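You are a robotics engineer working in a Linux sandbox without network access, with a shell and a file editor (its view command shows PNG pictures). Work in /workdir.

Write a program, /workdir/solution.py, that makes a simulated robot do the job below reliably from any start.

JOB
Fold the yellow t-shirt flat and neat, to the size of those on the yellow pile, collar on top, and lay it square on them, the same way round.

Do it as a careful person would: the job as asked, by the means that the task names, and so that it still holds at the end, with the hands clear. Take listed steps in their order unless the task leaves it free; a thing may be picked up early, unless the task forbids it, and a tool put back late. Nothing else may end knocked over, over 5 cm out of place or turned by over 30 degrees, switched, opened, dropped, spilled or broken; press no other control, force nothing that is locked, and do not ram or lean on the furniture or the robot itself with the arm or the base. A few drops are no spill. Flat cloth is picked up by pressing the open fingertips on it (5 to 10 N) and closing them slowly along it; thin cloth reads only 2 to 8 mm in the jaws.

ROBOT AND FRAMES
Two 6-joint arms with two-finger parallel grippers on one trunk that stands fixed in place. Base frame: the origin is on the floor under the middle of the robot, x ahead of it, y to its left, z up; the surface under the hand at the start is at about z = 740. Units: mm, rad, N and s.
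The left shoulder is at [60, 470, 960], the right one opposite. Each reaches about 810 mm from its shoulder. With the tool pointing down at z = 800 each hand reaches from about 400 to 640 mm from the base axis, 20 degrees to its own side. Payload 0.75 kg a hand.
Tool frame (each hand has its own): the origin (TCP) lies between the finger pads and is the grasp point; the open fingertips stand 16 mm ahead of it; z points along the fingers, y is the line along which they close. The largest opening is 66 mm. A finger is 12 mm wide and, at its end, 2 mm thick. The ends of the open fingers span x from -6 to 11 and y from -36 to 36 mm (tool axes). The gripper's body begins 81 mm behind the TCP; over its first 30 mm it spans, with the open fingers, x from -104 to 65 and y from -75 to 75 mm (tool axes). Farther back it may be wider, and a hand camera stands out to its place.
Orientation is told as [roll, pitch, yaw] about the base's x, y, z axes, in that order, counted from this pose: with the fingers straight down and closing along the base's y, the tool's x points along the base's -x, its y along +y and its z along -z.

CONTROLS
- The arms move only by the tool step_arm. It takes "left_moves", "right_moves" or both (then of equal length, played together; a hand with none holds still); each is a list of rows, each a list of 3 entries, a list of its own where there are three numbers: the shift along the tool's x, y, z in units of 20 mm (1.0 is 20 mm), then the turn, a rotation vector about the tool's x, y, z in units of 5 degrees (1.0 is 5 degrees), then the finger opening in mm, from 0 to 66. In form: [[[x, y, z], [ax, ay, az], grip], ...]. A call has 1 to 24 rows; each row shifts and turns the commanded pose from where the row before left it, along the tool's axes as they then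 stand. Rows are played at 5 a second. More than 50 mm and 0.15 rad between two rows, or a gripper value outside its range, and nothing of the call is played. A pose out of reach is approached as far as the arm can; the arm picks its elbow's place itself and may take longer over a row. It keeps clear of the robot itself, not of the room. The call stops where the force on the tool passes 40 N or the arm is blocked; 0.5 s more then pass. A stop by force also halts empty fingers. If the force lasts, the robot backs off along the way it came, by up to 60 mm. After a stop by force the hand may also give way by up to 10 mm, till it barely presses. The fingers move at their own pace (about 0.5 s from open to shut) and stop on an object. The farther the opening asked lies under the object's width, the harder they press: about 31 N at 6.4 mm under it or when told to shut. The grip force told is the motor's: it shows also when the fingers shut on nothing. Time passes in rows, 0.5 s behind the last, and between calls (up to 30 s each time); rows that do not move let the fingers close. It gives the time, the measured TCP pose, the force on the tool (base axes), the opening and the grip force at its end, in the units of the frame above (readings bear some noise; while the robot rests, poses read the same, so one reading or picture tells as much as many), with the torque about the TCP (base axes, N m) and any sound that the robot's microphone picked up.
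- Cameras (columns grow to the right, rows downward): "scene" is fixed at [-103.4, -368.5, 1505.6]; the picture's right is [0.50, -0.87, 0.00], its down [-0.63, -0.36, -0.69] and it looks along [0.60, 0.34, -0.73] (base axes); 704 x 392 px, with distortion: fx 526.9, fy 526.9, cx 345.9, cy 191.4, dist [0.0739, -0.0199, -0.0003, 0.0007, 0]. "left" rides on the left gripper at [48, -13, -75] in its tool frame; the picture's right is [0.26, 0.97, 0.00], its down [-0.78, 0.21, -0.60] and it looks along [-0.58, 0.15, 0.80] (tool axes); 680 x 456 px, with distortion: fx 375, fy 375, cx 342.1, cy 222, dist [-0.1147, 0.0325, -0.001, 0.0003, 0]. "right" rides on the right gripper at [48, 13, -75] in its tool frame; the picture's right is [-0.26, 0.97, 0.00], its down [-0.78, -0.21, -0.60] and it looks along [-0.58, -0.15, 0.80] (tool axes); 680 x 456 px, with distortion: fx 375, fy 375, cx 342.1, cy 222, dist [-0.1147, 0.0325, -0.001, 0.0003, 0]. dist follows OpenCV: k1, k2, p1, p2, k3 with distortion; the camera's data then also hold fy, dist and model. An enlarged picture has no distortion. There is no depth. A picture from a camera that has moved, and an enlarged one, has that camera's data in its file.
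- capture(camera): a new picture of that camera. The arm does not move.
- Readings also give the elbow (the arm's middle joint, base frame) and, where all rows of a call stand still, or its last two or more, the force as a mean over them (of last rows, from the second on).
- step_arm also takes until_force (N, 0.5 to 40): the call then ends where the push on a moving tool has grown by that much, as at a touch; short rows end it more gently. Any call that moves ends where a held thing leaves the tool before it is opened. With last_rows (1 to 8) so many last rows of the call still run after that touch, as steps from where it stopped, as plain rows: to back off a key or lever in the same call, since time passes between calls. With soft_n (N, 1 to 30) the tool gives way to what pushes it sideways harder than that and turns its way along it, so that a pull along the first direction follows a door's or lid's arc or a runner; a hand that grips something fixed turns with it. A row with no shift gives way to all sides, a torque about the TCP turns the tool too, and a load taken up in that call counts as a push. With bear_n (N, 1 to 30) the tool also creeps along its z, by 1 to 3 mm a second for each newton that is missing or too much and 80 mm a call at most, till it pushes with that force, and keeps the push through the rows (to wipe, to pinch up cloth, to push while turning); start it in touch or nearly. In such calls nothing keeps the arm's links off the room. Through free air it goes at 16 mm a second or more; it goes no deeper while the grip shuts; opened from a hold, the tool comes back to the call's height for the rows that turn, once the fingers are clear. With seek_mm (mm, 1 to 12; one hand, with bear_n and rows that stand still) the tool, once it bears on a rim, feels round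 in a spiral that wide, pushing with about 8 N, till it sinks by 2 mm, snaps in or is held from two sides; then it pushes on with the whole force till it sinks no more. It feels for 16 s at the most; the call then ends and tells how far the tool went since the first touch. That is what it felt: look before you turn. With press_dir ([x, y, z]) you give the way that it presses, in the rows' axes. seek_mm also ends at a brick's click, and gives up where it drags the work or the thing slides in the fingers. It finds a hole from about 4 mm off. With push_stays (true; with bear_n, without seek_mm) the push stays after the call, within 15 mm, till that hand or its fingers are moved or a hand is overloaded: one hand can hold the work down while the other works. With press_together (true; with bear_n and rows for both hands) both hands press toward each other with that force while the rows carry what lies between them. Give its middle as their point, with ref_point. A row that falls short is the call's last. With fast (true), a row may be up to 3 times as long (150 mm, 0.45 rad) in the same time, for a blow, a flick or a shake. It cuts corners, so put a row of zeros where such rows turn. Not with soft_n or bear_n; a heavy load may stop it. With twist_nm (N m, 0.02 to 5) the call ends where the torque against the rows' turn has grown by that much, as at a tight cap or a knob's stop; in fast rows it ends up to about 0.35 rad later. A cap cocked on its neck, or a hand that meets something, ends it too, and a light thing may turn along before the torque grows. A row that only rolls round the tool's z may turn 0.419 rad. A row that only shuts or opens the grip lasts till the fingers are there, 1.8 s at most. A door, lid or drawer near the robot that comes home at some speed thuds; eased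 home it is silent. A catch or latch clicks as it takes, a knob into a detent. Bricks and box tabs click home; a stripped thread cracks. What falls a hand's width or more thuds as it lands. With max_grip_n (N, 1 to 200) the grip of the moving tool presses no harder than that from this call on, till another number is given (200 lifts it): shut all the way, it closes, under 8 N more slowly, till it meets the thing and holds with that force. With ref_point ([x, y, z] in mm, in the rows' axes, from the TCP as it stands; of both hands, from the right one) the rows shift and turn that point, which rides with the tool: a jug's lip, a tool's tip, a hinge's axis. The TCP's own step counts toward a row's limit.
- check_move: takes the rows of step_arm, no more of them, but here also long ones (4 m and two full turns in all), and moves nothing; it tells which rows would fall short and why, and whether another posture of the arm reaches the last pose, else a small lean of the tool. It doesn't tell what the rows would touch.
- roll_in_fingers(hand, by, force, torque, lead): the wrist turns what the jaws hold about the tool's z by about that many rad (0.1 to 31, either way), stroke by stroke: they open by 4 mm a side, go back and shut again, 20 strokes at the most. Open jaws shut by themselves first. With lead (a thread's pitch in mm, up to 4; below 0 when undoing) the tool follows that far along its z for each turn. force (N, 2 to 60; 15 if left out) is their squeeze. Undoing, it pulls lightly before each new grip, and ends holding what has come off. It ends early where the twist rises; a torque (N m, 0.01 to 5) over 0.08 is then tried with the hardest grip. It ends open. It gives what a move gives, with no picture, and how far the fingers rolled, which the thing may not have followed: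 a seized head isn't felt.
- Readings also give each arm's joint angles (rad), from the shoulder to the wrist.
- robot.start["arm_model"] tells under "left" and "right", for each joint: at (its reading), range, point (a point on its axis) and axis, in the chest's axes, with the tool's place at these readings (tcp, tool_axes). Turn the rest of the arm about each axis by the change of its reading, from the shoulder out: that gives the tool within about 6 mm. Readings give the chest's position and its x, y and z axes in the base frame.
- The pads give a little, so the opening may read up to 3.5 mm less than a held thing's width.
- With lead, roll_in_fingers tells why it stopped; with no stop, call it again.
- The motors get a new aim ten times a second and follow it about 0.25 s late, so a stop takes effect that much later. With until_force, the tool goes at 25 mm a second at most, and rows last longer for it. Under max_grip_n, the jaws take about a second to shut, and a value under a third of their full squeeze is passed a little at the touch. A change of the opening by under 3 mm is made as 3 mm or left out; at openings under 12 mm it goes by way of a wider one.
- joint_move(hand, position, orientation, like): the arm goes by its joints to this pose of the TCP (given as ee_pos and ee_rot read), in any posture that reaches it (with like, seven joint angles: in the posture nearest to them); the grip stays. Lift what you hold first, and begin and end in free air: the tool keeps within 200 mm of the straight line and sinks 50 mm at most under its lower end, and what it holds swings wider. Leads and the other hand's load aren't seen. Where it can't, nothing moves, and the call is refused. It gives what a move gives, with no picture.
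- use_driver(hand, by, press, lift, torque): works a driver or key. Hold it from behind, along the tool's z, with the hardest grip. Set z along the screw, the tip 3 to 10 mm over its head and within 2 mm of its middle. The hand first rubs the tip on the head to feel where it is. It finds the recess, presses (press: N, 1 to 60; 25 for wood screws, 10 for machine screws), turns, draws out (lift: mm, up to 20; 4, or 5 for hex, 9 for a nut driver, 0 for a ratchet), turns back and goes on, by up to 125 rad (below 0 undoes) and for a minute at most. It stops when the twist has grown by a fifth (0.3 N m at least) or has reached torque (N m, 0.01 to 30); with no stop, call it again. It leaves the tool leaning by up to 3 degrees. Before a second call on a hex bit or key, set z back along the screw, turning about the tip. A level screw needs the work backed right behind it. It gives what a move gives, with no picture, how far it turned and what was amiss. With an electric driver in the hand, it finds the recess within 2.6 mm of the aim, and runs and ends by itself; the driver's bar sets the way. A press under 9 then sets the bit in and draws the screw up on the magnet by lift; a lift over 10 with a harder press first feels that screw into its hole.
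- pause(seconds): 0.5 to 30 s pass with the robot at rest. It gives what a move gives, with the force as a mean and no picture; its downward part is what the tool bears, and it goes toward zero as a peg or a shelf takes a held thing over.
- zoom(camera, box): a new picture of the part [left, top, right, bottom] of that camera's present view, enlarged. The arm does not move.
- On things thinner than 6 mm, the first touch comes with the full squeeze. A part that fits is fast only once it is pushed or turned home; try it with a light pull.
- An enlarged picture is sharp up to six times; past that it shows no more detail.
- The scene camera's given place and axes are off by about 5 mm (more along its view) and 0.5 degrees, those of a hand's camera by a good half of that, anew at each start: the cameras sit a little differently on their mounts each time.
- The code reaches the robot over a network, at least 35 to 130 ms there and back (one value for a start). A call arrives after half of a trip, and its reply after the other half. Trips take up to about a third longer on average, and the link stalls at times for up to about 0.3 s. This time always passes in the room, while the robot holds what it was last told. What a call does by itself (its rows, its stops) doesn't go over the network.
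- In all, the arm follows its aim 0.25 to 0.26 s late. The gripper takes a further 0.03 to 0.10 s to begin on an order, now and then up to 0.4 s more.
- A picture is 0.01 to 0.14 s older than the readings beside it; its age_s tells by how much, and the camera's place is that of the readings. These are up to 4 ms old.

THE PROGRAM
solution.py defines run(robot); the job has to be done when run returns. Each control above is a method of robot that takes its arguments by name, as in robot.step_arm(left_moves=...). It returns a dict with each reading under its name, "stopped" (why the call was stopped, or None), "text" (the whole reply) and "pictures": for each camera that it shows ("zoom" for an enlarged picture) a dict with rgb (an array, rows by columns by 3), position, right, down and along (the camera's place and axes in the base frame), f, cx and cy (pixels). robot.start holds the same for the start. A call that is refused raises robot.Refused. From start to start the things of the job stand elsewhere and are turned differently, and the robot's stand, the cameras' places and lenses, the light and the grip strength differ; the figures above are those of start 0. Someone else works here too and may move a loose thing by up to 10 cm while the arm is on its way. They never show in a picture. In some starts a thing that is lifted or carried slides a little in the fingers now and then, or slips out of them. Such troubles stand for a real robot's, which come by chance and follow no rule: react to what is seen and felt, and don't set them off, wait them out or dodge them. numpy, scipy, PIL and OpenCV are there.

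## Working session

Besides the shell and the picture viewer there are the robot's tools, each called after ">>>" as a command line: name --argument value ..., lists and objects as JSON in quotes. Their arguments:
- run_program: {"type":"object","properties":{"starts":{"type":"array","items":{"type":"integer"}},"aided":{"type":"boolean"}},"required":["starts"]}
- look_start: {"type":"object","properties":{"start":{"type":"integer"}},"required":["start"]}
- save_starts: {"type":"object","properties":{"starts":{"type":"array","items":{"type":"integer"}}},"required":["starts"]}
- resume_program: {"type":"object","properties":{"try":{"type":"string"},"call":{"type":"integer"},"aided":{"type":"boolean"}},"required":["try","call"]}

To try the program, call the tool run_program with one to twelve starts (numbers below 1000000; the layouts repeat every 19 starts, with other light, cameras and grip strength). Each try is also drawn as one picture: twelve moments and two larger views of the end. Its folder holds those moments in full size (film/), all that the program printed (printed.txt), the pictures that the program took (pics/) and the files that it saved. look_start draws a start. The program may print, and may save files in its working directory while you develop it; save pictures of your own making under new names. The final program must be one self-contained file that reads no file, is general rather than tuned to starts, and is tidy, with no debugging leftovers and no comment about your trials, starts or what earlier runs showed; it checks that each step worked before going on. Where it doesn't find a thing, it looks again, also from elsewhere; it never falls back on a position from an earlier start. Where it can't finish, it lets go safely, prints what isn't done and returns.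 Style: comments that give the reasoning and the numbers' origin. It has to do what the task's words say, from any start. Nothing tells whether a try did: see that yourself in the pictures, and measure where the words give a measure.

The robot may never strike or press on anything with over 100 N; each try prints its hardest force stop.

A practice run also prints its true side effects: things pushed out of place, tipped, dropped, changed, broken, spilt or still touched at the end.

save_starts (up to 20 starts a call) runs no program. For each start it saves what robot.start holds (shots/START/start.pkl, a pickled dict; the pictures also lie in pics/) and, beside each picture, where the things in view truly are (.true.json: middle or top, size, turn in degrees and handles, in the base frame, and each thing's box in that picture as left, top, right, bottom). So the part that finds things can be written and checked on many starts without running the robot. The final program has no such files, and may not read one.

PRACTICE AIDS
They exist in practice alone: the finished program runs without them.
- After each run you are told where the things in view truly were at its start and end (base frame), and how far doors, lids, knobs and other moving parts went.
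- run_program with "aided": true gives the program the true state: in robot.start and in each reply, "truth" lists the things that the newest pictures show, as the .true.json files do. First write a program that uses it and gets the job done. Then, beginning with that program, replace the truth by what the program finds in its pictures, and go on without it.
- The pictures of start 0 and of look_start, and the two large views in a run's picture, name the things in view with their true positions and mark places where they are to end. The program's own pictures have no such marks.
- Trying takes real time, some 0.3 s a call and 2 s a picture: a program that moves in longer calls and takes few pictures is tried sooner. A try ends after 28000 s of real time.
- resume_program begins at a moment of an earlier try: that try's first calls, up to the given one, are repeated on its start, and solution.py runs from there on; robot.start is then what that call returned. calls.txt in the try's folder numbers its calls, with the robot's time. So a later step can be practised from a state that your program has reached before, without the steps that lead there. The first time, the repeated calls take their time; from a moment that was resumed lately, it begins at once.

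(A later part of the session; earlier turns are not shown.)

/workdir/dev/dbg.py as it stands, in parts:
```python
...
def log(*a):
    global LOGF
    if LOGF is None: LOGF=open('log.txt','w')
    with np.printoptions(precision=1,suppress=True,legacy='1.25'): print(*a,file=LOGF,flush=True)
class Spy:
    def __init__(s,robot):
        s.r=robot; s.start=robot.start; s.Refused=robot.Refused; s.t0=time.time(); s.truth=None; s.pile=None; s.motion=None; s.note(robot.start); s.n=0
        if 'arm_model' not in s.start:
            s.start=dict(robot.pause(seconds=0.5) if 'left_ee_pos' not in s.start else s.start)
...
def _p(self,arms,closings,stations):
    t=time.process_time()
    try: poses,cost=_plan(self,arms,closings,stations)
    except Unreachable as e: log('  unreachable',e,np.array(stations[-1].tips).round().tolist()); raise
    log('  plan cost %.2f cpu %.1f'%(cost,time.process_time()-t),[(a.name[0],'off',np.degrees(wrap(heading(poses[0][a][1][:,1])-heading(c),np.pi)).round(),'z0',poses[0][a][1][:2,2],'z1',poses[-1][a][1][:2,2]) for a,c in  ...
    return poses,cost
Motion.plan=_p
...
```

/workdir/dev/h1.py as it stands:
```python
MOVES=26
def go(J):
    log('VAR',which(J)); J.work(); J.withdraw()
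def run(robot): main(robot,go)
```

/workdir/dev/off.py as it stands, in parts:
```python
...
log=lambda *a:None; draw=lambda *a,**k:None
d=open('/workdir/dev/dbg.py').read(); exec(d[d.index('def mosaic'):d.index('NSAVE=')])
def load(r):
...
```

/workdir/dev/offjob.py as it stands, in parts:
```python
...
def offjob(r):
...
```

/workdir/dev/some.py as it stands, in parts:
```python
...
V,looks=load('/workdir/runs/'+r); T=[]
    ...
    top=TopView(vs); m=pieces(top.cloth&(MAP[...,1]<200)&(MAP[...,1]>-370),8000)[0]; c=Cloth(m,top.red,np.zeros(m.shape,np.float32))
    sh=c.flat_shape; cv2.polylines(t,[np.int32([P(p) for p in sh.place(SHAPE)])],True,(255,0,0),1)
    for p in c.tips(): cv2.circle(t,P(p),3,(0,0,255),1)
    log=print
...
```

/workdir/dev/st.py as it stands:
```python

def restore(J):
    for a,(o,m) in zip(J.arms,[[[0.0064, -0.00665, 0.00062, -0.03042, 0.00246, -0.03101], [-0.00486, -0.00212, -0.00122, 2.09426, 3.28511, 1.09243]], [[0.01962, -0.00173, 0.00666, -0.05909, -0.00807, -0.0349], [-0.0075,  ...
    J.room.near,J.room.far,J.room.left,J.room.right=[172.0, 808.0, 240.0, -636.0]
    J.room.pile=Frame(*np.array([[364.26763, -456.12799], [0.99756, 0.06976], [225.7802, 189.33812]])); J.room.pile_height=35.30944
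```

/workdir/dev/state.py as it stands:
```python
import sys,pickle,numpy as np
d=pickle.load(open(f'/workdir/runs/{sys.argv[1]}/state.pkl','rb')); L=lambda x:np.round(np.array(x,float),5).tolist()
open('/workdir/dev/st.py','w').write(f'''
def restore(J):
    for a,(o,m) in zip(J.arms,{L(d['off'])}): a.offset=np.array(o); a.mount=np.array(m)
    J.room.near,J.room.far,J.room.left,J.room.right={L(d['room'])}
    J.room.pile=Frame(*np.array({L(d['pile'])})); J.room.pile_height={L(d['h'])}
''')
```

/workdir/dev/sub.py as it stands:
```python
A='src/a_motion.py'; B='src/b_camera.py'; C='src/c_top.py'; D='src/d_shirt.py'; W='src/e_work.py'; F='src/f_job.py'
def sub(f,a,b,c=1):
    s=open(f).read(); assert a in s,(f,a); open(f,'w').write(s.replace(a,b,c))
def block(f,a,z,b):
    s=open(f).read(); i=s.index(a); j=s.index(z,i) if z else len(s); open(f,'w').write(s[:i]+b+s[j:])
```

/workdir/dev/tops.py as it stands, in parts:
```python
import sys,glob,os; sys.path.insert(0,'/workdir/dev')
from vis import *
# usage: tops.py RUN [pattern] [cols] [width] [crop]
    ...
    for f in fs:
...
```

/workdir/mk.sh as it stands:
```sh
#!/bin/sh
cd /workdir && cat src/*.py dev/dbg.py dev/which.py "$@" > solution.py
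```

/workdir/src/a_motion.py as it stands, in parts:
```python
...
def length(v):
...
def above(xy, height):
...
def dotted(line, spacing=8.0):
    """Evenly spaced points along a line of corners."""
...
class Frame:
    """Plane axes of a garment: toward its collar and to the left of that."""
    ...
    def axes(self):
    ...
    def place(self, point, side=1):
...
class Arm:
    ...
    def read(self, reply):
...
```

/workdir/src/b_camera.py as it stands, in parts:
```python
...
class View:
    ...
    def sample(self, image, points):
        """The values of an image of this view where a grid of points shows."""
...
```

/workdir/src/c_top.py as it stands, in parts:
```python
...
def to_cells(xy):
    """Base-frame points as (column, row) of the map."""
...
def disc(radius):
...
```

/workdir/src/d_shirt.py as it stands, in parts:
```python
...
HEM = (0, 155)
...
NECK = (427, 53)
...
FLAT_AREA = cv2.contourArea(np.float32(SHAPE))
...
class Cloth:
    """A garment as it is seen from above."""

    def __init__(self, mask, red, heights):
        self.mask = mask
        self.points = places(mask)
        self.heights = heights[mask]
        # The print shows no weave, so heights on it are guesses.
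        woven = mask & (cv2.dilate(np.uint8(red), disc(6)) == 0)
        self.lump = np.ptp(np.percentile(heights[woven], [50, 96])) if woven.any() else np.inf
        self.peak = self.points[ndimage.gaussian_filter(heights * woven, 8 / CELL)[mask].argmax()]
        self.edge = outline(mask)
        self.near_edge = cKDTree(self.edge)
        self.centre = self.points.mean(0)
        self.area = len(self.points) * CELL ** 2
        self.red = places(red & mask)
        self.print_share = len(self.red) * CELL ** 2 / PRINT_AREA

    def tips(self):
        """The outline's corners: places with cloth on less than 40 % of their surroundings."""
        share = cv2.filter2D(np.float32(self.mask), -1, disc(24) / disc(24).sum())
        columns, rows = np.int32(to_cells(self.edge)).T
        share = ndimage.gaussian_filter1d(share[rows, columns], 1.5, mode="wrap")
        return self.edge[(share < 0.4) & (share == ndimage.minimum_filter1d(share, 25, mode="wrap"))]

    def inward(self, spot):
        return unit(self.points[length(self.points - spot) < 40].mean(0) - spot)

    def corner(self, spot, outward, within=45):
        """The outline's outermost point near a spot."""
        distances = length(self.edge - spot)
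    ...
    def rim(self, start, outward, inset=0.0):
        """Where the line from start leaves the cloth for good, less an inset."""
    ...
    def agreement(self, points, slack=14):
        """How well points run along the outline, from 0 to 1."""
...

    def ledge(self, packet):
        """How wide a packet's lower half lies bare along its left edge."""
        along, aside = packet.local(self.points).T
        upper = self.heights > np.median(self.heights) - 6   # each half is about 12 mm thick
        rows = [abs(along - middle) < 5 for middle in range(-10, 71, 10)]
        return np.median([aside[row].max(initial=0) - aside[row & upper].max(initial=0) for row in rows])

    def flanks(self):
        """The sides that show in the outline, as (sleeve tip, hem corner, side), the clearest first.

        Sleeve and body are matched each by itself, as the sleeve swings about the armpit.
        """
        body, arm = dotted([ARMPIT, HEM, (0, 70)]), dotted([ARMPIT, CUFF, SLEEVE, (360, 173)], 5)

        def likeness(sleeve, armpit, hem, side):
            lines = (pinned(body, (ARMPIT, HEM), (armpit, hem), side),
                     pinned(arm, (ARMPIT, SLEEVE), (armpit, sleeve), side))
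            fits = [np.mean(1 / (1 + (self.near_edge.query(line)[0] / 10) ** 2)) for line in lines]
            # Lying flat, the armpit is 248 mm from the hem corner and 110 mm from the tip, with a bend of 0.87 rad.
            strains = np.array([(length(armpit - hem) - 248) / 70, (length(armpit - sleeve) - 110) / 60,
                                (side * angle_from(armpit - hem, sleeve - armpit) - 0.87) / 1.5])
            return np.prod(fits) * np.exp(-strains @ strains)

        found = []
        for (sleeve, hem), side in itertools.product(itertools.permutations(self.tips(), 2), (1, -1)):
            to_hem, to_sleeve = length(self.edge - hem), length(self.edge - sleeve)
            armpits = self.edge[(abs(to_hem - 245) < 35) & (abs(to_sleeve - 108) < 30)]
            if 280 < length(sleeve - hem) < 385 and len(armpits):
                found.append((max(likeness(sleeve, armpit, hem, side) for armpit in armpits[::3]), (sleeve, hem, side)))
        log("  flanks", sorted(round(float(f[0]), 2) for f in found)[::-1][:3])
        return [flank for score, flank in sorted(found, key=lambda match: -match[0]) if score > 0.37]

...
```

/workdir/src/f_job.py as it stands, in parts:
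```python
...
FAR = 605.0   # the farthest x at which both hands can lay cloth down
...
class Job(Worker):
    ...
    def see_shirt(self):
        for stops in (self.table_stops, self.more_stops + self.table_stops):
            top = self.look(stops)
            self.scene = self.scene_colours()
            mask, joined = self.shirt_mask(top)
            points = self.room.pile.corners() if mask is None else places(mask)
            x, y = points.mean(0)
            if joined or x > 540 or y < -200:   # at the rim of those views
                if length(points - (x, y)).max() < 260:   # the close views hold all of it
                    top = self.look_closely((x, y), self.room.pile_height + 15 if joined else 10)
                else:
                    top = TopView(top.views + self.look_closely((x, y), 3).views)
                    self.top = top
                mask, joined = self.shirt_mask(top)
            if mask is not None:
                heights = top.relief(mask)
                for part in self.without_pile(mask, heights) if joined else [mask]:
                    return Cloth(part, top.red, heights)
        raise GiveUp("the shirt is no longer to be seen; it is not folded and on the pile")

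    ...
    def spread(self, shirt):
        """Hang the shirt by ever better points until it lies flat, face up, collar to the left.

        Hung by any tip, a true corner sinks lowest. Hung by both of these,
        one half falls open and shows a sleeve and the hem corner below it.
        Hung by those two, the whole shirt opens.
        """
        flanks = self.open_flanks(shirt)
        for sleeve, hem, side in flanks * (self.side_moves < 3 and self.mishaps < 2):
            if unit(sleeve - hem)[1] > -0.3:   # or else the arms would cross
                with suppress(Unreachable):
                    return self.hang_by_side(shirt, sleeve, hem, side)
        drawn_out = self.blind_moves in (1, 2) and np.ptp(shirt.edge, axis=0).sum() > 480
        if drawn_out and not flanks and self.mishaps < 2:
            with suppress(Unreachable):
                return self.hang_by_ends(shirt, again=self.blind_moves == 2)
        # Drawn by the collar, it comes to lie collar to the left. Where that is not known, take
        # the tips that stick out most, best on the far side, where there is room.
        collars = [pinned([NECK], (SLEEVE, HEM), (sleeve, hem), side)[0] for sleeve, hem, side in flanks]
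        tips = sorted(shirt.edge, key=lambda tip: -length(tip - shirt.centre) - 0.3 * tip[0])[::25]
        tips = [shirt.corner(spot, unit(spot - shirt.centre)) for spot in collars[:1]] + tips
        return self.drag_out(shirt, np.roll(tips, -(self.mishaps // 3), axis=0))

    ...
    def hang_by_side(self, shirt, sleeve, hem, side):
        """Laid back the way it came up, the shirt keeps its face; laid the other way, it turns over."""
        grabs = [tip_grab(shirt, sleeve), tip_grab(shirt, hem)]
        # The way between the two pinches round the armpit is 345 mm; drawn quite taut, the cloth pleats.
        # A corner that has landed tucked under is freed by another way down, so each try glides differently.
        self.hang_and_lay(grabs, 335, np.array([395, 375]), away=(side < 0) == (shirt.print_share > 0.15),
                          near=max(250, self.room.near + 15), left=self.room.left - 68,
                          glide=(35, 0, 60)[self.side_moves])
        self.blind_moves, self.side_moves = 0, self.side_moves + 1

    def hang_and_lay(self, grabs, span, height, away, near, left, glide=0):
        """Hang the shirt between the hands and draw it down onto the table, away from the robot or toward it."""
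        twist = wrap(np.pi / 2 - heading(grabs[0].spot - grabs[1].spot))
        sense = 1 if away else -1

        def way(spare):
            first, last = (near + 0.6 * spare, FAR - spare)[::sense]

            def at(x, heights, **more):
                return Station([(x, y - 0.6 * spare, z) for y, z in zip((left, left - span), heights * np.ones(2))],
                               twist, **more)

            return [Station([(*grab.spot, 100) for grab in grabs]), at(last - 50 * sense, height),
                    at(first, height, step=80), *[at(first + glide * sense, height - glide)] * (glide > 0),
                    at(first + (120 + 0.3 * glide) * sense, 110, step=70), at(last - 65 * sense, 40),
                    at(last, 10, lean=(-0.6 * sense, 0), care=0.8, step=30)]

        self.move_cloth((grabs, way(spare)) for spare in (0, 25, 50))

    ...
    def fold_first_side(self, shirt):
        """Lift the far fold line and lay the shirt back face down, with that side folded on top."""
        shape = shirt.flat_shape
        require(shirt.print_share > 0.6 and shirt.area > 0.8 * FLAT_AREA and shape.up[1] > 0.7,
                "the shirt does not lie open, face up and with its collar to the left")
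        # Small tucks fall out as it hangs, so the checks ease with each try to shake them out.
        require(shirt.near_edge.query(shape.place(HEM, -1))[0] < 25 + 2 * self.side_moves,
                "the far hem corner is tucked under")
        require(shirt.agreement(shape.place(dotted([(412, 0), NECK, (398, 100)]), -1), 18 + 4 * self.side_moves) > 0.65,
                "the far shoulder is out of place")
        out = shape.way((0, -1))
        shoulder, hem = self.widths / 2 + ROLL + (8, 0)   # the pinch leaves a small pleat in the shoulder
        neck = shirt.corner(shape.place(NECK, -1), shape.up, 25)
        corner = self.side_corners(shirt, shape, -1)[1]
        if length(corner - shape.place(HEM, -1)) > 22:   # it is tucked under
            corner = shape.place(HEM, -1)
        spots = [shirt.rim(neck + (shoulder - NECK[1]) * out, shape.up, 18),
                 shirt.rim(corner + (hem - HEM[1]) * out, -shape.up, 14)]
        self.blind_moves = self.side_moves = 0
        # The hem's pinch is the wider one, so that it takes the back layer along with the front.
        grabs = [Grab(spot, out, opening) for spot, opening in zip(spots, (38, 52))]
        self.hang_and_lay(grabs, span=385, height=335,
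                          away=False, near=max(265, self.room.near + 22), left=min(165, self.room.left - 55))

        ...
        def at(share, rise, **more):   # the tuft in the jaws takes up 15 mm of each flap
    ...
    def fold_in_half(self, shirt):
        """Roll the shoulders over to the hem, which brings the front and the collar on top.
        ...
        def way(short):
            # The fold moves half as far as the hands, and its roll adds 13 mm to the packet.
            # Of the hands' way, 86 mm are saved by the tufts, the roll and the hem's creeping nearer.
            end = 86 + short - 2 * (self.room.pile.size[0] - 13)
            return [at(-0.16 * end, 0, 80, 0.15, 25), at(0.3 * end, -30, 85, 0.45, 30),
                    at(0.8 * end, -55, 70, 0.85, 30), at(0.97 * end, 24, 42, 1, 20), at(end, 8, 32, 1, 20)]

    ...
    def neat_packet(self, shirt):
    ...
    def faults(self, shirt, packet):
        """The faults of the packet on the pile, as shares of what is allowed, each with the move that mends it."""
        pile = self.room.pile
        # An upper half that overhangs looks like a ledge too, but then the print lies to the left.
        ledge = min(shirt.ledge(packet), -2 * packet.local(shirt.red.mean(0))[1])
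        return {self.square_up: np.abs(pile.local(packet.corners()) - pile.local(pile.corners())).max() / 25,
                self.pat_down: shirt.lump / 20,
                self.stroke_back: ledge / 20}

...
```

View /workdir/pics/a.jpg

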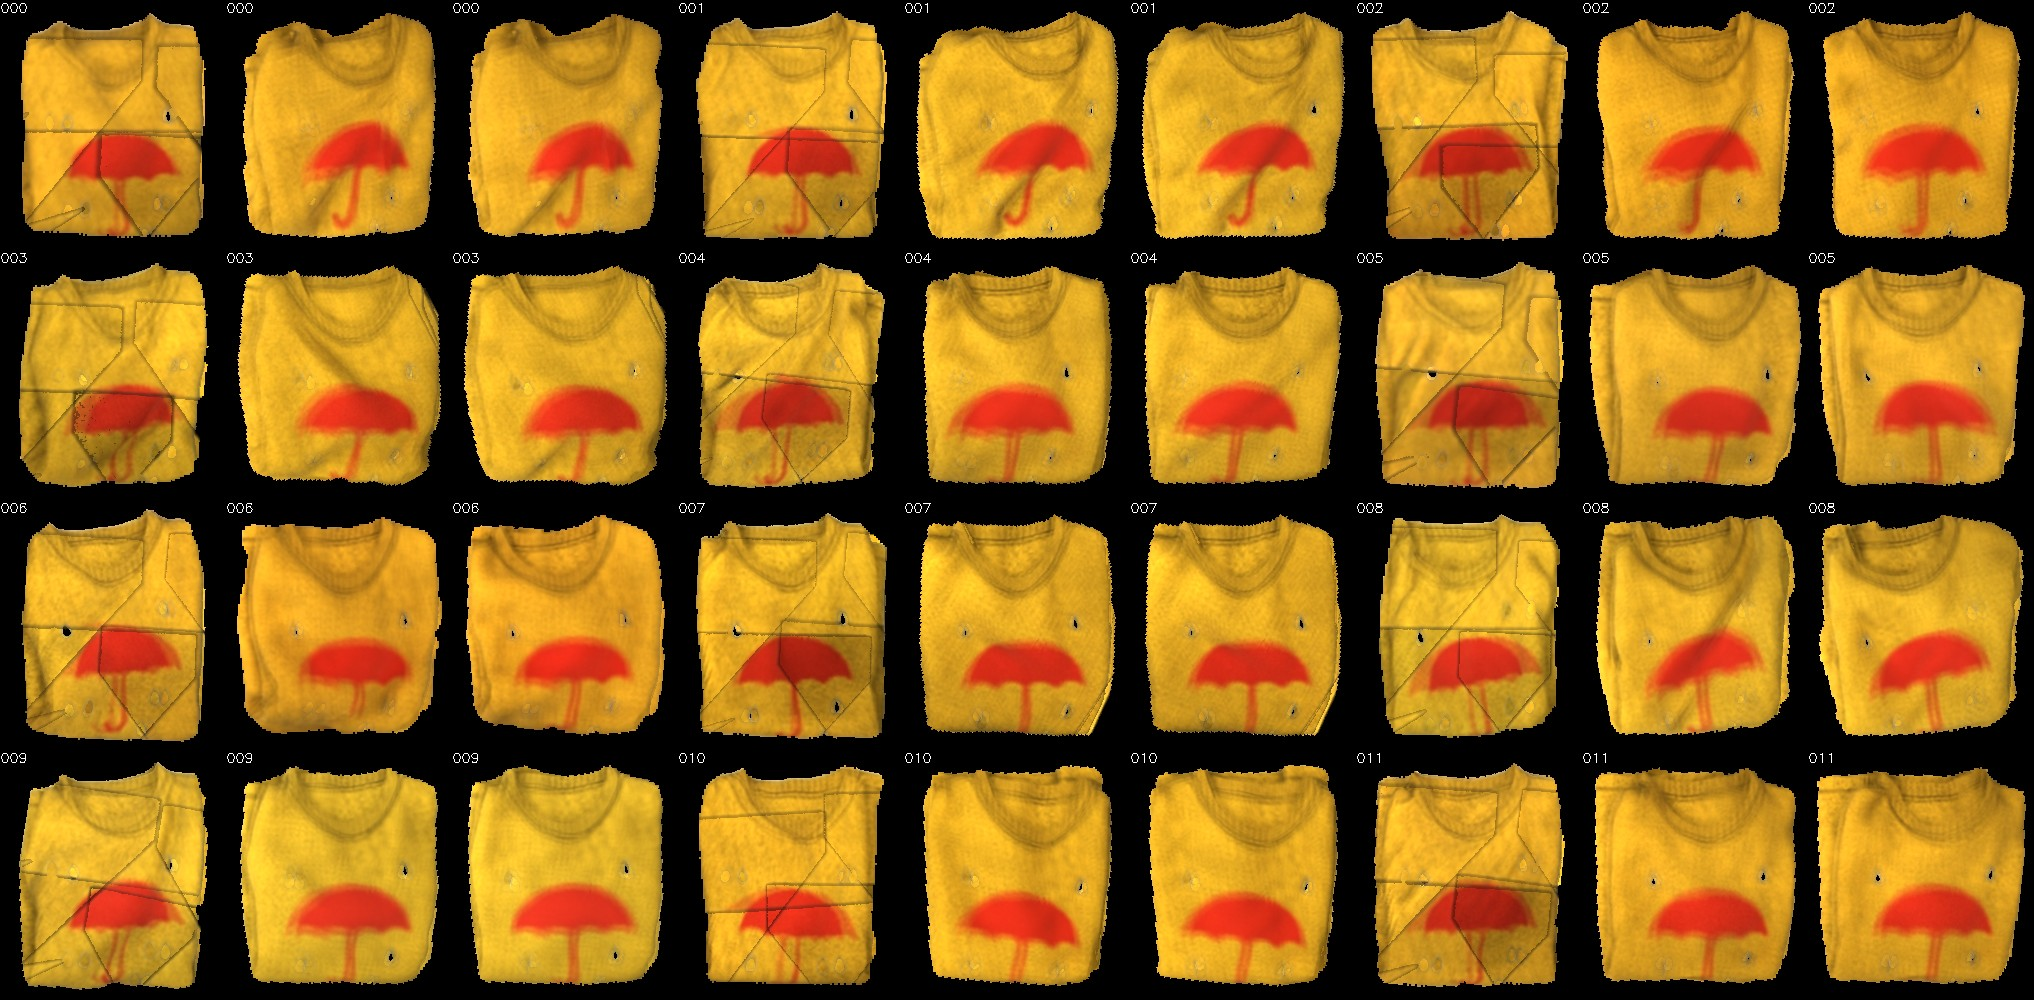

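```bash
cd /workdir && cat > /tmp/v.py <<'EOF'
import pickle,cv2,numpy as np,sys
from scipy import ndimage
T=[]
for run in sys.argv[1:]:
  O=pickle.load(open(f'/tmp/seam_{run}.pkl','rb'))
  for k,L in O.items():
    res=[]
    for tag,n,ims,eyes,m,size,pr in L[1:]:
      rr=[]
      for side in (1,-1):
        i=np.argmin([abs(e[1]-side*(size[1]/2+20)) for e in eyes]); im=ims[i][:,::side]; mm=m[:,::side]
        g=np.log(np.float32(im[...,:2]).mean(2)+1); rows=np.arange(55,136); rim=mm[rows].argmax(1); rim=np.round(np.polyval(np.polyfit(rows,rim,1),rows)).astype(int)
        P=g[rows[:,None],rim[:,None]+np.arange(3,50)]; P=ndimage.gaussian_filter(P,(4,1)); D=ndimage.black_tophat(P,(1,15))[:,:36]
        w=np.median(D.argmax(1))+3; d=np.median(D.max(1)); rr.append((int(w),int(100*d)))
        if n==L[-1][1]:
            t=np.uint8(np.clip((im/np.percentile(im,99))**1.4*255,0,255))[:,5:85,::-1]; t=cv2.resize(t,None,fx=2,fy=1.3); 
            for y in (0,-1): cv2.circle(t,(int(2*(rim[y]+w-5)),int(1.3*rows[y])),2,(255,0,0),-1); cv2.circle(t,(int(2*(rim[y]-5)),int(1.3*rows[y])),2,(0,0,255),-1)
            cv2.putText(t,f'{k} {rr[-1]}',(3,12),0,0.45,(255,0,0),1); T.append(t)
      res.append(rr[0])
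    print(k,res)
cv2.imwrite('/workdir/pics/a.jpg',np.vstack([np.hstack(T[i:i+12]) for i in range(0,len(T),12)]),[1,90])
EOF
python3 /tmp/v.py 055 050
```

```text
2000 [(9, 22), (5, 13)]
2001 [(10, 25), (8, 21)]
2002 [(24, 3), (25, 3), (22, 6)]
2003 [(17, 25), (14, 29), (10, 21)]
2004 [(27, 7), (32, 5), (5, 8)]
2005 [(21, 23), (17, 23), (24, 22), (13, 21)]
2006 [(8, 23), (3, 11), (3, 10)]
2007 [(23, 5)]
2008 [(14, 27), (14, 25), (4, 22)]
2009 [(7, 20), (4, 15)]
2010 [(3, 11), (21, 4)]
2011 [(14, 20), (21, 21), (19, 23)]
1000 [(22, 4), (23, 5)]
1001 [(17, 35), (17, 29), (19, 25)]
1002 [(13, 16), (12, 18)]
1003 [(3, 7)]
1004 [(3, 17), (3, 19)]
1005 [(5, 34), (8, 13)]
1006 [(19, 26), (14, 30)]
1007 [(11, 20), (19, 21), (22, 24)]
1008 [(17, 3)]
1009 [(21, 8), (16, 5)]
1010 [(17, 4), (24, 3)]
1011 [(13, 3), (12, 4), (3, 4)]
```

View /workdir/pics/a.jpg

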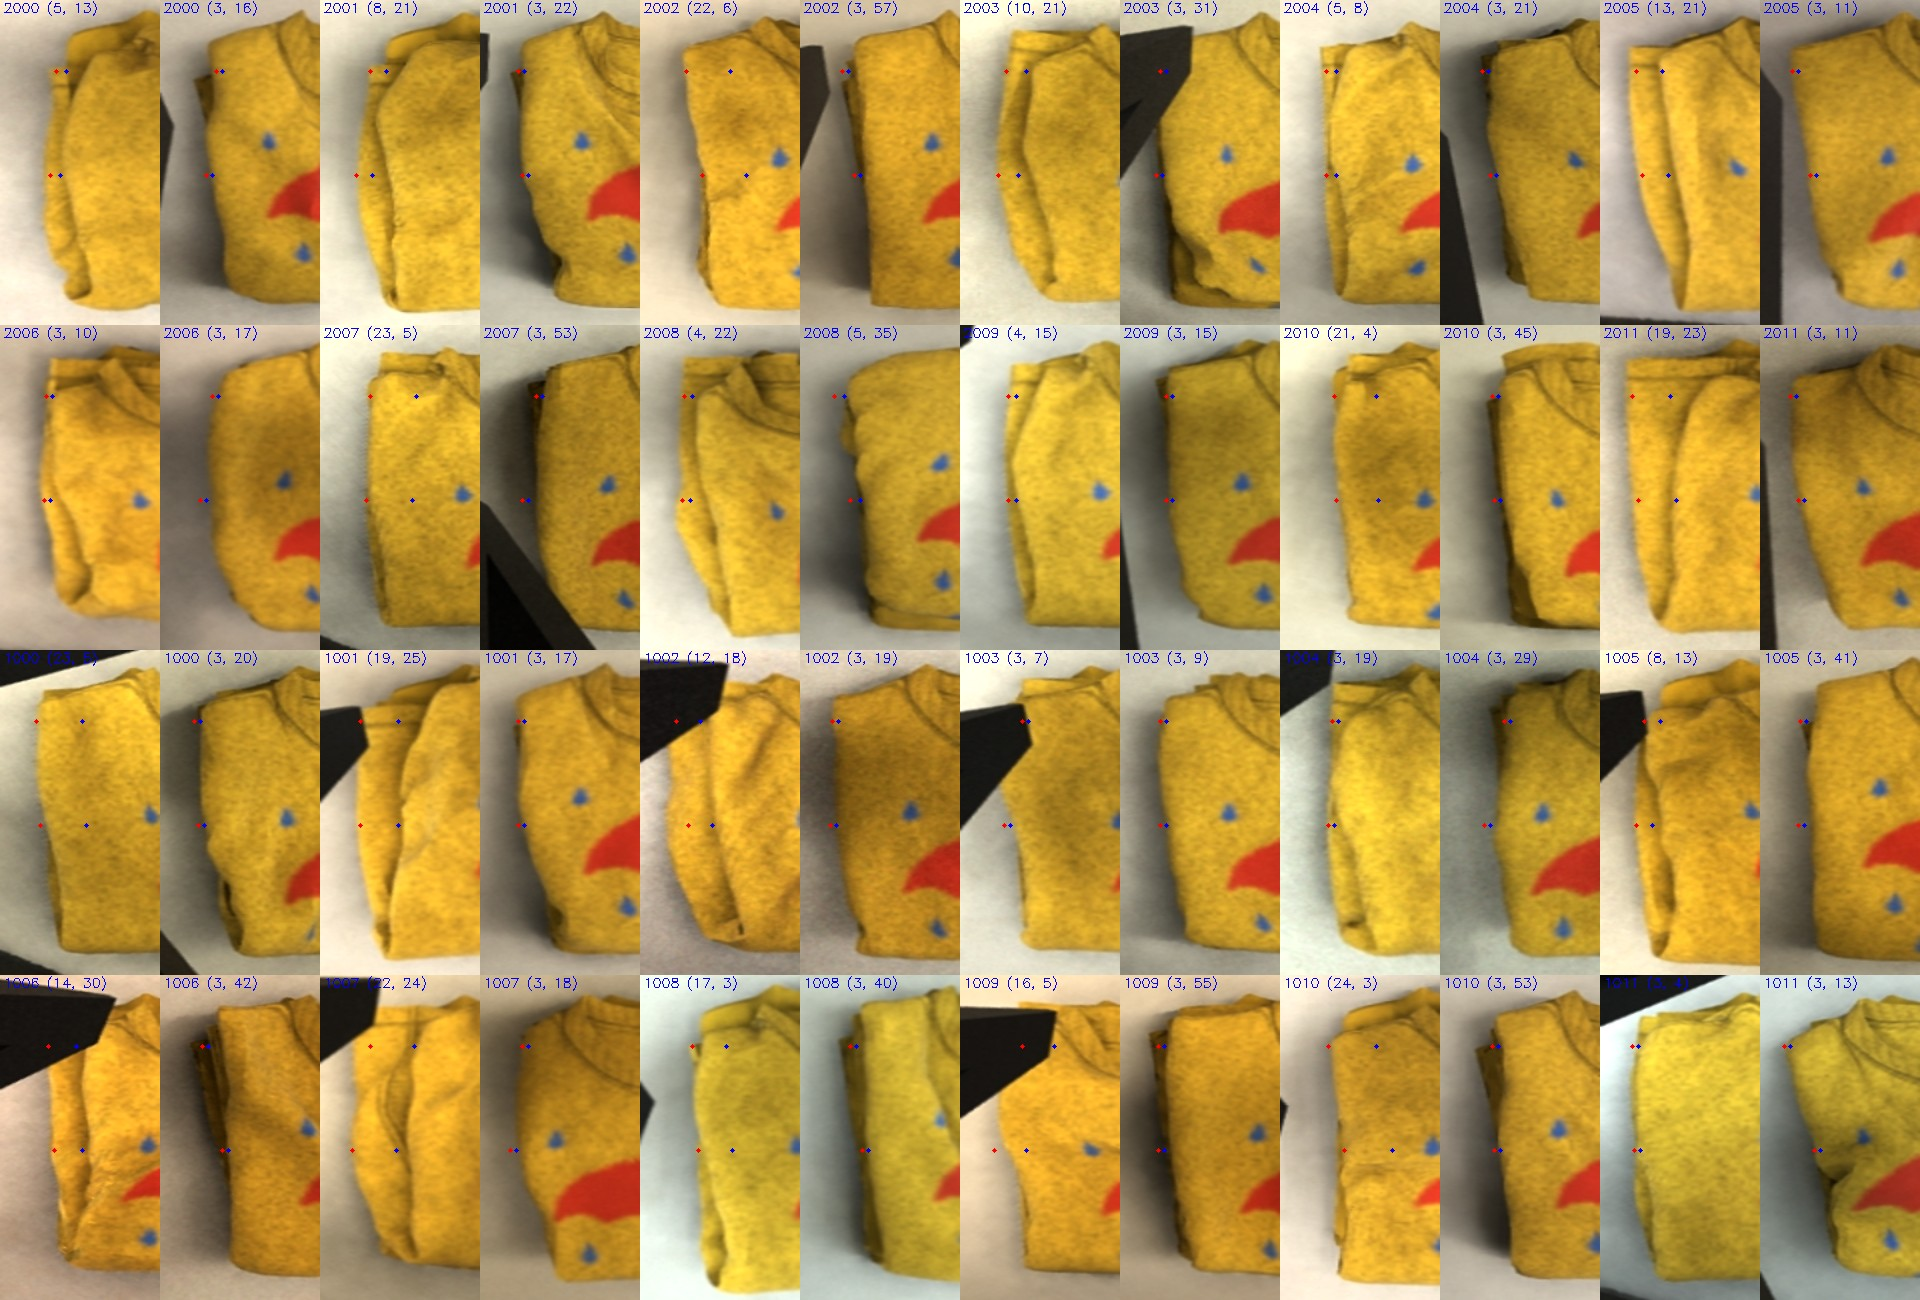

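```bash
cd /workdir && cp -r src old/src_055 && cat > /tmp/e.py <<'EOF'
exec(open('dev/sub.py').read())
sub(D,'''    def __init__(self, mask, red, heights):
        self.mask = mask
''','''    def __init__(self, mask, red, heights, views=()):
        self.mask = mask
        self.views = views
''')
block(D,'''    def tips(self):''','''    def inward(''','''    def tips(self):
        """The outline's corners: places with cloth on less than 40 % of their surroundings.

        Those next to its deepest notch come first: that is likely an armpit, and they a sleeve.
        """
        share = cv2.filter2D(np.float32(self.mask), -1, disc(24) / disc(24).sum())
        columns, rows = np.int32(to_cells(self.edge)).T
        share = ndimage.gaussian_filter1d(share[rows, columns], 1.5, mode="wrap")
        tips = self.edge[(share < 0.4) & (share == ndimage.minimum_filter1d(share, 25, mode="wrap"))]
        return sorted(tips, key=lambda tip: length(tip - self.edge[share.argmax()]))

''')
block(D,'''    def ledge(self, packet):''','''    def flanks(''','''    def ledge(self, packet):
        """How wide a packet's lower half lies bare along its left edge, up to the upper half's shadow."""
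        left = packet.axes[1]
        level = np.median(self.heights) - 15   # the upper half's thickness
        rims = np.array([above(self.rim(packet.place((along, 0)), left), level) for along in range(-10, 71, 2)])
        view = min(self.views, key=lambda view: abs((view.position - rims[0])[:2] @ left - 20))
        insets = np.arange(3, 50)
        light = np.log(view.sample(view.rgb, rims[:, None] - np.outer(insets, (*left, 0)))[..., :2].mean(2) + 1)
        shade = ndimage.black_tophat(ndimage.gaussian_filter(light, (2, 1)), (1, 15))[:, insets < 39]
        # That shadow takes a fifth of the light, the weave a twentieth. The outline lies 3 mm within the round edge.
        return np.median(insets[shade.argmax(1)]) + 3 if np.median(shade.max(1)) > 0.12 else 0.0

''')
sub(F,'''return Cloth(part, top.red, heights)
        raise''','''return Cloth(part, top.red, heights, top.views)
        raise''')
block(F,'''        # Drawn by the collar, it comes''','''        return self.drag_out''','''        # It opens best from a sleeve. Of a mere heap, take what sticks out most on the far side, where there is room.
        rim = sorted(shirt.edge, key=lambda tip: -length(tip - shirt.centre) - 0.3 * tip[0])[::25]
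        tips = [sleeve for sleeve, _, _ in flanks] + rim[:1] * (self.blind_moves < 2) + shirt.tips() + rim[1:]
''')
block(F,'''        # The way between the two pinches round''','''        self.blind_moves, self.side_moves = 0, self''','''        away = (side < 0) == (shirt.print_share > 0.15)
        # The lowest corner may land tucked under. Each new try sets it down farther out, to drag it free.
        far = FAR if away else FAR + 40 * self.side_moves
        # The way between the two pinches round the armpit is 345 mm; drawn quite taut, the cloth pleats.
        self.hang_and_lay(grabs, 335, np.array([395, 375]), away, near=max(250, self.room.near + 15),
                          left=self.room.left - 68, far=far, glide=0 if self.side_moves else 35)
''')
sub(F,'near, left, glide=0):','near, left, far=FAR, glide=0):')
sub(F,'(near + 0.6 * spare, FAR - spare)','(near + 0.6 * spare, far - spare)')
sub(F,'''at(0.97 * end, 24, 42, 1, 20), at(end, 8, 32, 1, 20)]''','''at(0.97 * end, 33, 42, 1, 20), at(end, 17, 32, 1, 20)]''')
sub(F,'''            return [at(-0.16 * end''','''            # The upper half ends to the left, since the tow will draw it some 14 mm to the right.
            return [at(-0.16 * end''')
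block(F,'''        # An upper half that overhangs looks''','''        return {self.square_up''','')
sub(F,'self.stroke_back: ledge / 20}','self.stroke_back: shirt.ledge(packet) / 17}')
sub(F,'ROLL + (8, 0)','ROLL + (10, 0)')
sub('dev/dbg.py','try: poses,cost=_plan','cost=0\n    try: poses=_plan'); sub('dev/dbg.py','return poses,cost','return poses')
EOF
python3 /tmp/e.py; cat > /tmp/t.py <<'EOF'
exec(open('/workdir/dev/offjob.py').read())
J,shirt,looks=offjob('055_start2002')
for n,b,s in ((125,0,1),(147,0,2),(165,0,3),(1008,2,0),(315,3,0)):
    print(n); J.blind_moves,J.side_moves=b,s; J.spread(shirt(n))
for k in range(2000,2012):
    J,shirt,looks=offjob(f'055_start{k}'); V,_=load(f'/workdir/runs/055_start{k}'); idx={n:i for i,(n,v) in enumerate(V)}; L=[]
    for n,vs in looks[::-1]:
        if os.path.exists(f'/tmp/pk_{k}_{n}.pkl'):
            m,red,H,b,p,h=pickle.load(open(f'/tmp/pk_{k}_{n}.pkl','rb')); L.insert(0,float(Cloth(m,red,H,[v for _,v in V[idx[n]+1:idx[n]+5]]).ledge(Frame(**b)))); continue
        try: J.fold_in_half(shirt(n)); break
        except Untidy: pass
    print(k,L)
EOF
python3 /tmp/t.py | cut -c1-200; sed -i 's/for p in c.tips(): cv2.circle(t,P(p),3,(0,0,255),1)/for i,p in enumerate(c.tips()): cv2.circle(t,P(p),4,(0,0,255),1 if i else -1)/; s/; cv2.polylines(t,\[np.int32(\[P(p) for p in sh.place(SHAPE)\])\],True,(255,0,0),1)//' dev/some.py;  python3 dev/some.py 055_start2002 8 200 205 223 260 280 315 352 371 405 439 475 509 526 560 592 626 660 677 712 730 764 781 869 905 940 975 1008 1042 >/dev/null
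```

```text
125
   ok option 0 [array([245., 114.]), array([ 252., -215.])] [[252, -215, 100], [300, -215, 375], [645, -215, 375], [525, -215, 110], [315, -215, 40], [250, -215, 10]]
147
   ok option 0 [array([245., 116.]), array([ 251., -213.])] [[251, -213, 100], [300, -215, 375], [685, -215, 375], [565, -215, 110], [315, -215, 40], [250, -215, 10]]
165
   ok option 0 [array([245., 110.])] [[245, 110, 300], [600, -210, 470], [440, -40, 210], [300, 110, 12]]
1008
   no 0 [array([624., 133.]), array([328.,   8.])]
   no 1 [array([624., 133.]), array([328.,   8.])]
   no 2 [array([624., 133.]), array([328.,   8.])]
   no 0 [array([622., 133.]), array([328.,   8.])]
   no 1 [array([622., 133.]), array([328.,   8.])]
   no 2 [array([622., 133.]), array([328.,   8.])]
   no 0 [array([624., 133.])]
   no 1 [array([624., 133.])]
   no 2 [array([624., 133.])]
   no 3 [array([622., 133.])]
   no 4 [array([622., 133.])]
   no 5 [array([622., 133.])]
   ok option 6 [array([ 598., -279.])] [[598, -279, 300], [600, -210, 470], [440, -40, 210], [300, 110, 12]]
315
   ok option 0 [array([ 354., -175.])] [[354, -175, 300], [600, -210, 470], [440, -40, 210], [300, 110, 12]]
   ok option 0 [array([279.,  72.]), array([277., -68.])] [[223, -71, 80], [367, -102, 85], [526, -128, 70], [618, -44, 42], [622, -60, 32]]
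2000 [12.0, 8.0]
   ok option 0 [array([279.,  73.]), array([283., -66.])] [[229, -68, 80], [372, -102, 85], [531, -129, 70], [622, -44, 42], [626, -61, 32]]
2001 [14.0, 11.0]
   ok option 0 [array([283.,  68.]), array([279., -64.])] [[225, -67, 80], [369, -98, 85], [530, -124, 70], [619, -40, 42], [623, -56, 32]]
2002 [0.0, 0.0, 0.0]
   ok option 0 [array([281.,  67.]), array([285., -65.])] [[231, -67, 80], [373, -104, 85], [532, -136, 70], [624, -52, 42], [628, -70, 32]]
2003 [20.0, 17.0, 14.0]
   ok option 0 [array([269.,  73.]), array([287., -64.])] [[232, -67, 80], [378, -100, 85], [538, -127, 70], [630, -38, 42], [634, -56, 32]]
2004 [0.0, 0.0, 0.0]
   ok option 0 [array([269.,  73.]), array([275., -68.])] [[221, -71, 80], [364, -103, 85], [523, -129, 70], [614, -43, 42], [618, -60, 32]]
2005 [25.0, 21.0, 27.0, 16.0]
   ok option 0 [array([269.,  69.]), array([279., -61.])] [[225, -64, 80], [369, -98, 85], [528, -126, 70], [618, -39, 42], [623, -57, 32]]
2006 [12.0, 0.0, 0.0]
   ok option 0 [array([275.,  70.]), array([275., -68.])] [[221, -72, 80], [365, -101, 85], [524, -124, 70], [612, -38, 42], [617, -55, 32]]
2007 [0.0]
   ok option 0 [array([275.,  67.]), array([277., -67.])] [[222, -69, 80], [367, -104, 85], [527, -133, 70], [619, -49, 42], [623, -66, 32]]
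2008 [18.0, 17.0, 8.0]
   ok option 0 [array([265.,  67.]), array([277., -68.])] [[223, -71, 80], [367, -104, 85], [528, -130, 70], [618, -43, 42], [622, -60, 32]]
2009 [11.0, 6.0]
   ok option 0 [array([285.,  70.]), array([283., -56.])] [[229, -59, 80], [374, -90, 85], [534, -114, 70], [622, -29, 42], [626, -46, 32]]
2010 [6.0, 0.0]
   ok option 0 [array([269.,  73.]), array([277., -66.])] [[223, -69, 80], [367, -101, 85], [526, -128, 70], [617, -41, 42], [621, -58, 32]]
2011 [17.0, 24.0, 23.0]
```

View /workdir/pics/a.jpg

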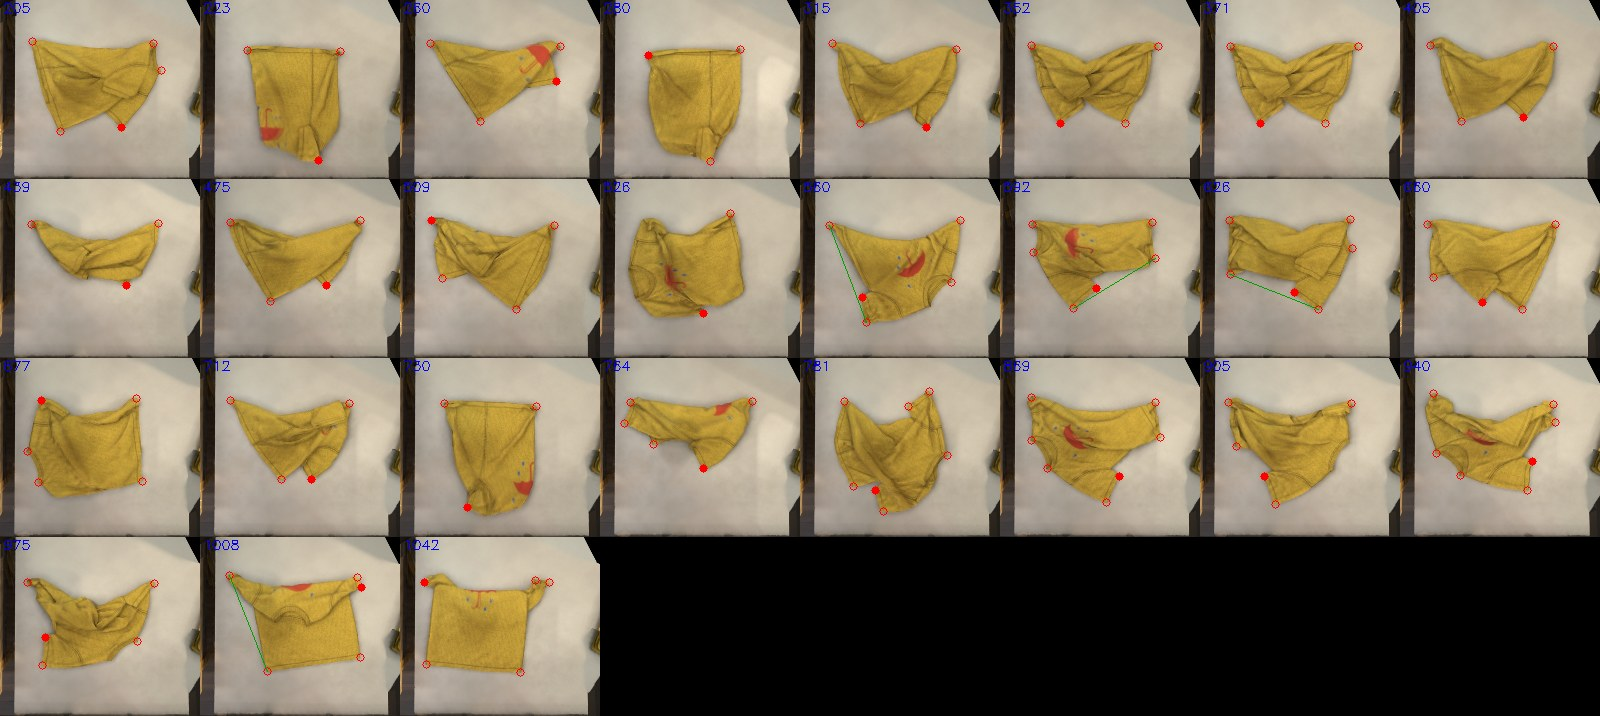

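```bash
cd /workdir && cat > /tmp/e.py <<'EOF'
exec(open('dev/sub.py').read())
sub(D,'''        Those next to its deepest notch come first: that is likely an armpit, and they a sleeve.
''','''        Its deepest notch is likely an armpit, so those at a sleeve's distance from that come first.
''')
sub(D,'key=lambda tip: length(tip - self.edge[share.argmax()]))','key=lambda tip: abs(length(tip - self.edge[share.argmax()]) - 82))')
EOF
python3 /tmp/e.py; cat > /tmp/t.py <<'EOF'
exec(open('/workdir/dev/offjob.py').read())
for k in range(2000,2012):
    J,shirt,looks=offjob(f'055_start{k}'); L=[]
    for n,vs in looks[::-1]:
        if os.path.exists(f'/tmp/pk_{k}_{n}.pkl'): continue
        s=shirt(n)
        if s.print_share<0.2: break
        last=s
    out=[]; log=lambda *x:out.append(x); J.neat_packet(last); o=out[0]; print(k,o[3],o[4].round(),o[6].round(),'lump',o[10],(o[12]+(144,0)).round())
EOF
python3 /tmp/t.py; cat > dev/x1.py <<'EOF'
def go(J):
    def rep(s):
        sh=s.flat_shape; log('TUCK',round(s.near_edge.query(sh.place(HEM,-1))[0]),'shoulder',s.agreement(sh.place(dotted([(412, 0), NECK, (398, 100)]), -1), 22).round(2),'area',round(s.area/FLAT_AREA,2))
    J.side_moves=1
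    for i in range(5):
        s=J.see_shirt(); rep(s)
        try: J.spread(s)
        except Interrupted as e: log(e)
    rep(J.see_shirt())
EOF
python3 dev/state.py 055_start2002; ./mk.sh dev/st.py dev/h1.py dev/x1.py
```

```text
2000 1.0 [224. 183.] [2. 2. 3.] lump 16.3 [-1. -8.]
2001 3.0 [226. 189.] [5. 3. 1.] lump 12.9 [  2. -10.]
2002 -1.0 [228. 194.] [4. 5. 2.] lump 12.2 [ 1. -1.]
2003 3.0 [223. 188.] [2. 4. 3.] lump 20.5 [ -2. -14.]
2004 7.0 [224. 185.] [3. 7. 2.] lump 18.3 [-0.  6.]
2005 5.0 [225. 187.] [3. 2. 2.] lump 11.4 [ -1. -10.]
2006 3.0 [230. 182.] [4. 2. 1.] lump 21.0 [ 0. -8.]
2007 3.0 [225. 190.] [2. 1. 2.] lump 8.6 [-6. -2.]
2008 2.0 [223. 179.] [3. 3. 3.] lump 13.6 [-6. -4.]
2009 9.0 [227. 188.] [2. 3. 2.] lump 13.1 [-1. -8.]
2010 -1.0 [218. 184.] [4. 8. 1.] lump 11.2 [-5. -3.]
2011 6.0 [222. 189.] [2. 5. 2.] lump 10.0 [-2. -7.]
```

>>> resume_program --try "055_start2002" --call 121

```text
start 2002: the program ran to its end; ended at 317 s after 96 calls; force stops 0; side effects: none; picture: runs/056_start2002/film.png
truly, at the start (base frame, mm): yellow t-shirt middle [384.0, -96.0, 762.0], its own corners (two of the hem, then the upper outer ends) [[337.0, -125.0, 743.0], [387.0, -90.0, 742.0], [424.0, -154.0, 741.0], [327.0, 13.0, 742.0]], the middle of its top edge [425.0, -56.0, 742.0], 22% lying open; folded yellow t-shirt middle [462.0, -498.0, 771.0], turned -109.0 degrees; folded yellow t-shirt middle [457.0, -504.0, 750.0], turned -112.0 degrees
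truly, at the end (base frame, mm): yellow t-shirt middle [493.0, -88.0, 753.0], its own corners (two of the hem, then the upper outer ends) [[291.0, 125.0, 750.0], [433.0, -103.0, 742.0], [507.0, -241.0, 743.0], [463.0, -109.0, 741.0]], the middle of its top edge [634.0, -161.0, 743.0], 40% lying open
```

```bash
cd /workdir; grep -E "TUCK|flanks|hand" runs/056_start2002/printed.txt | cut -c1-120; python3 dev/tops.py 056_start2002 'top*' 3 1400
```

```text
6
```

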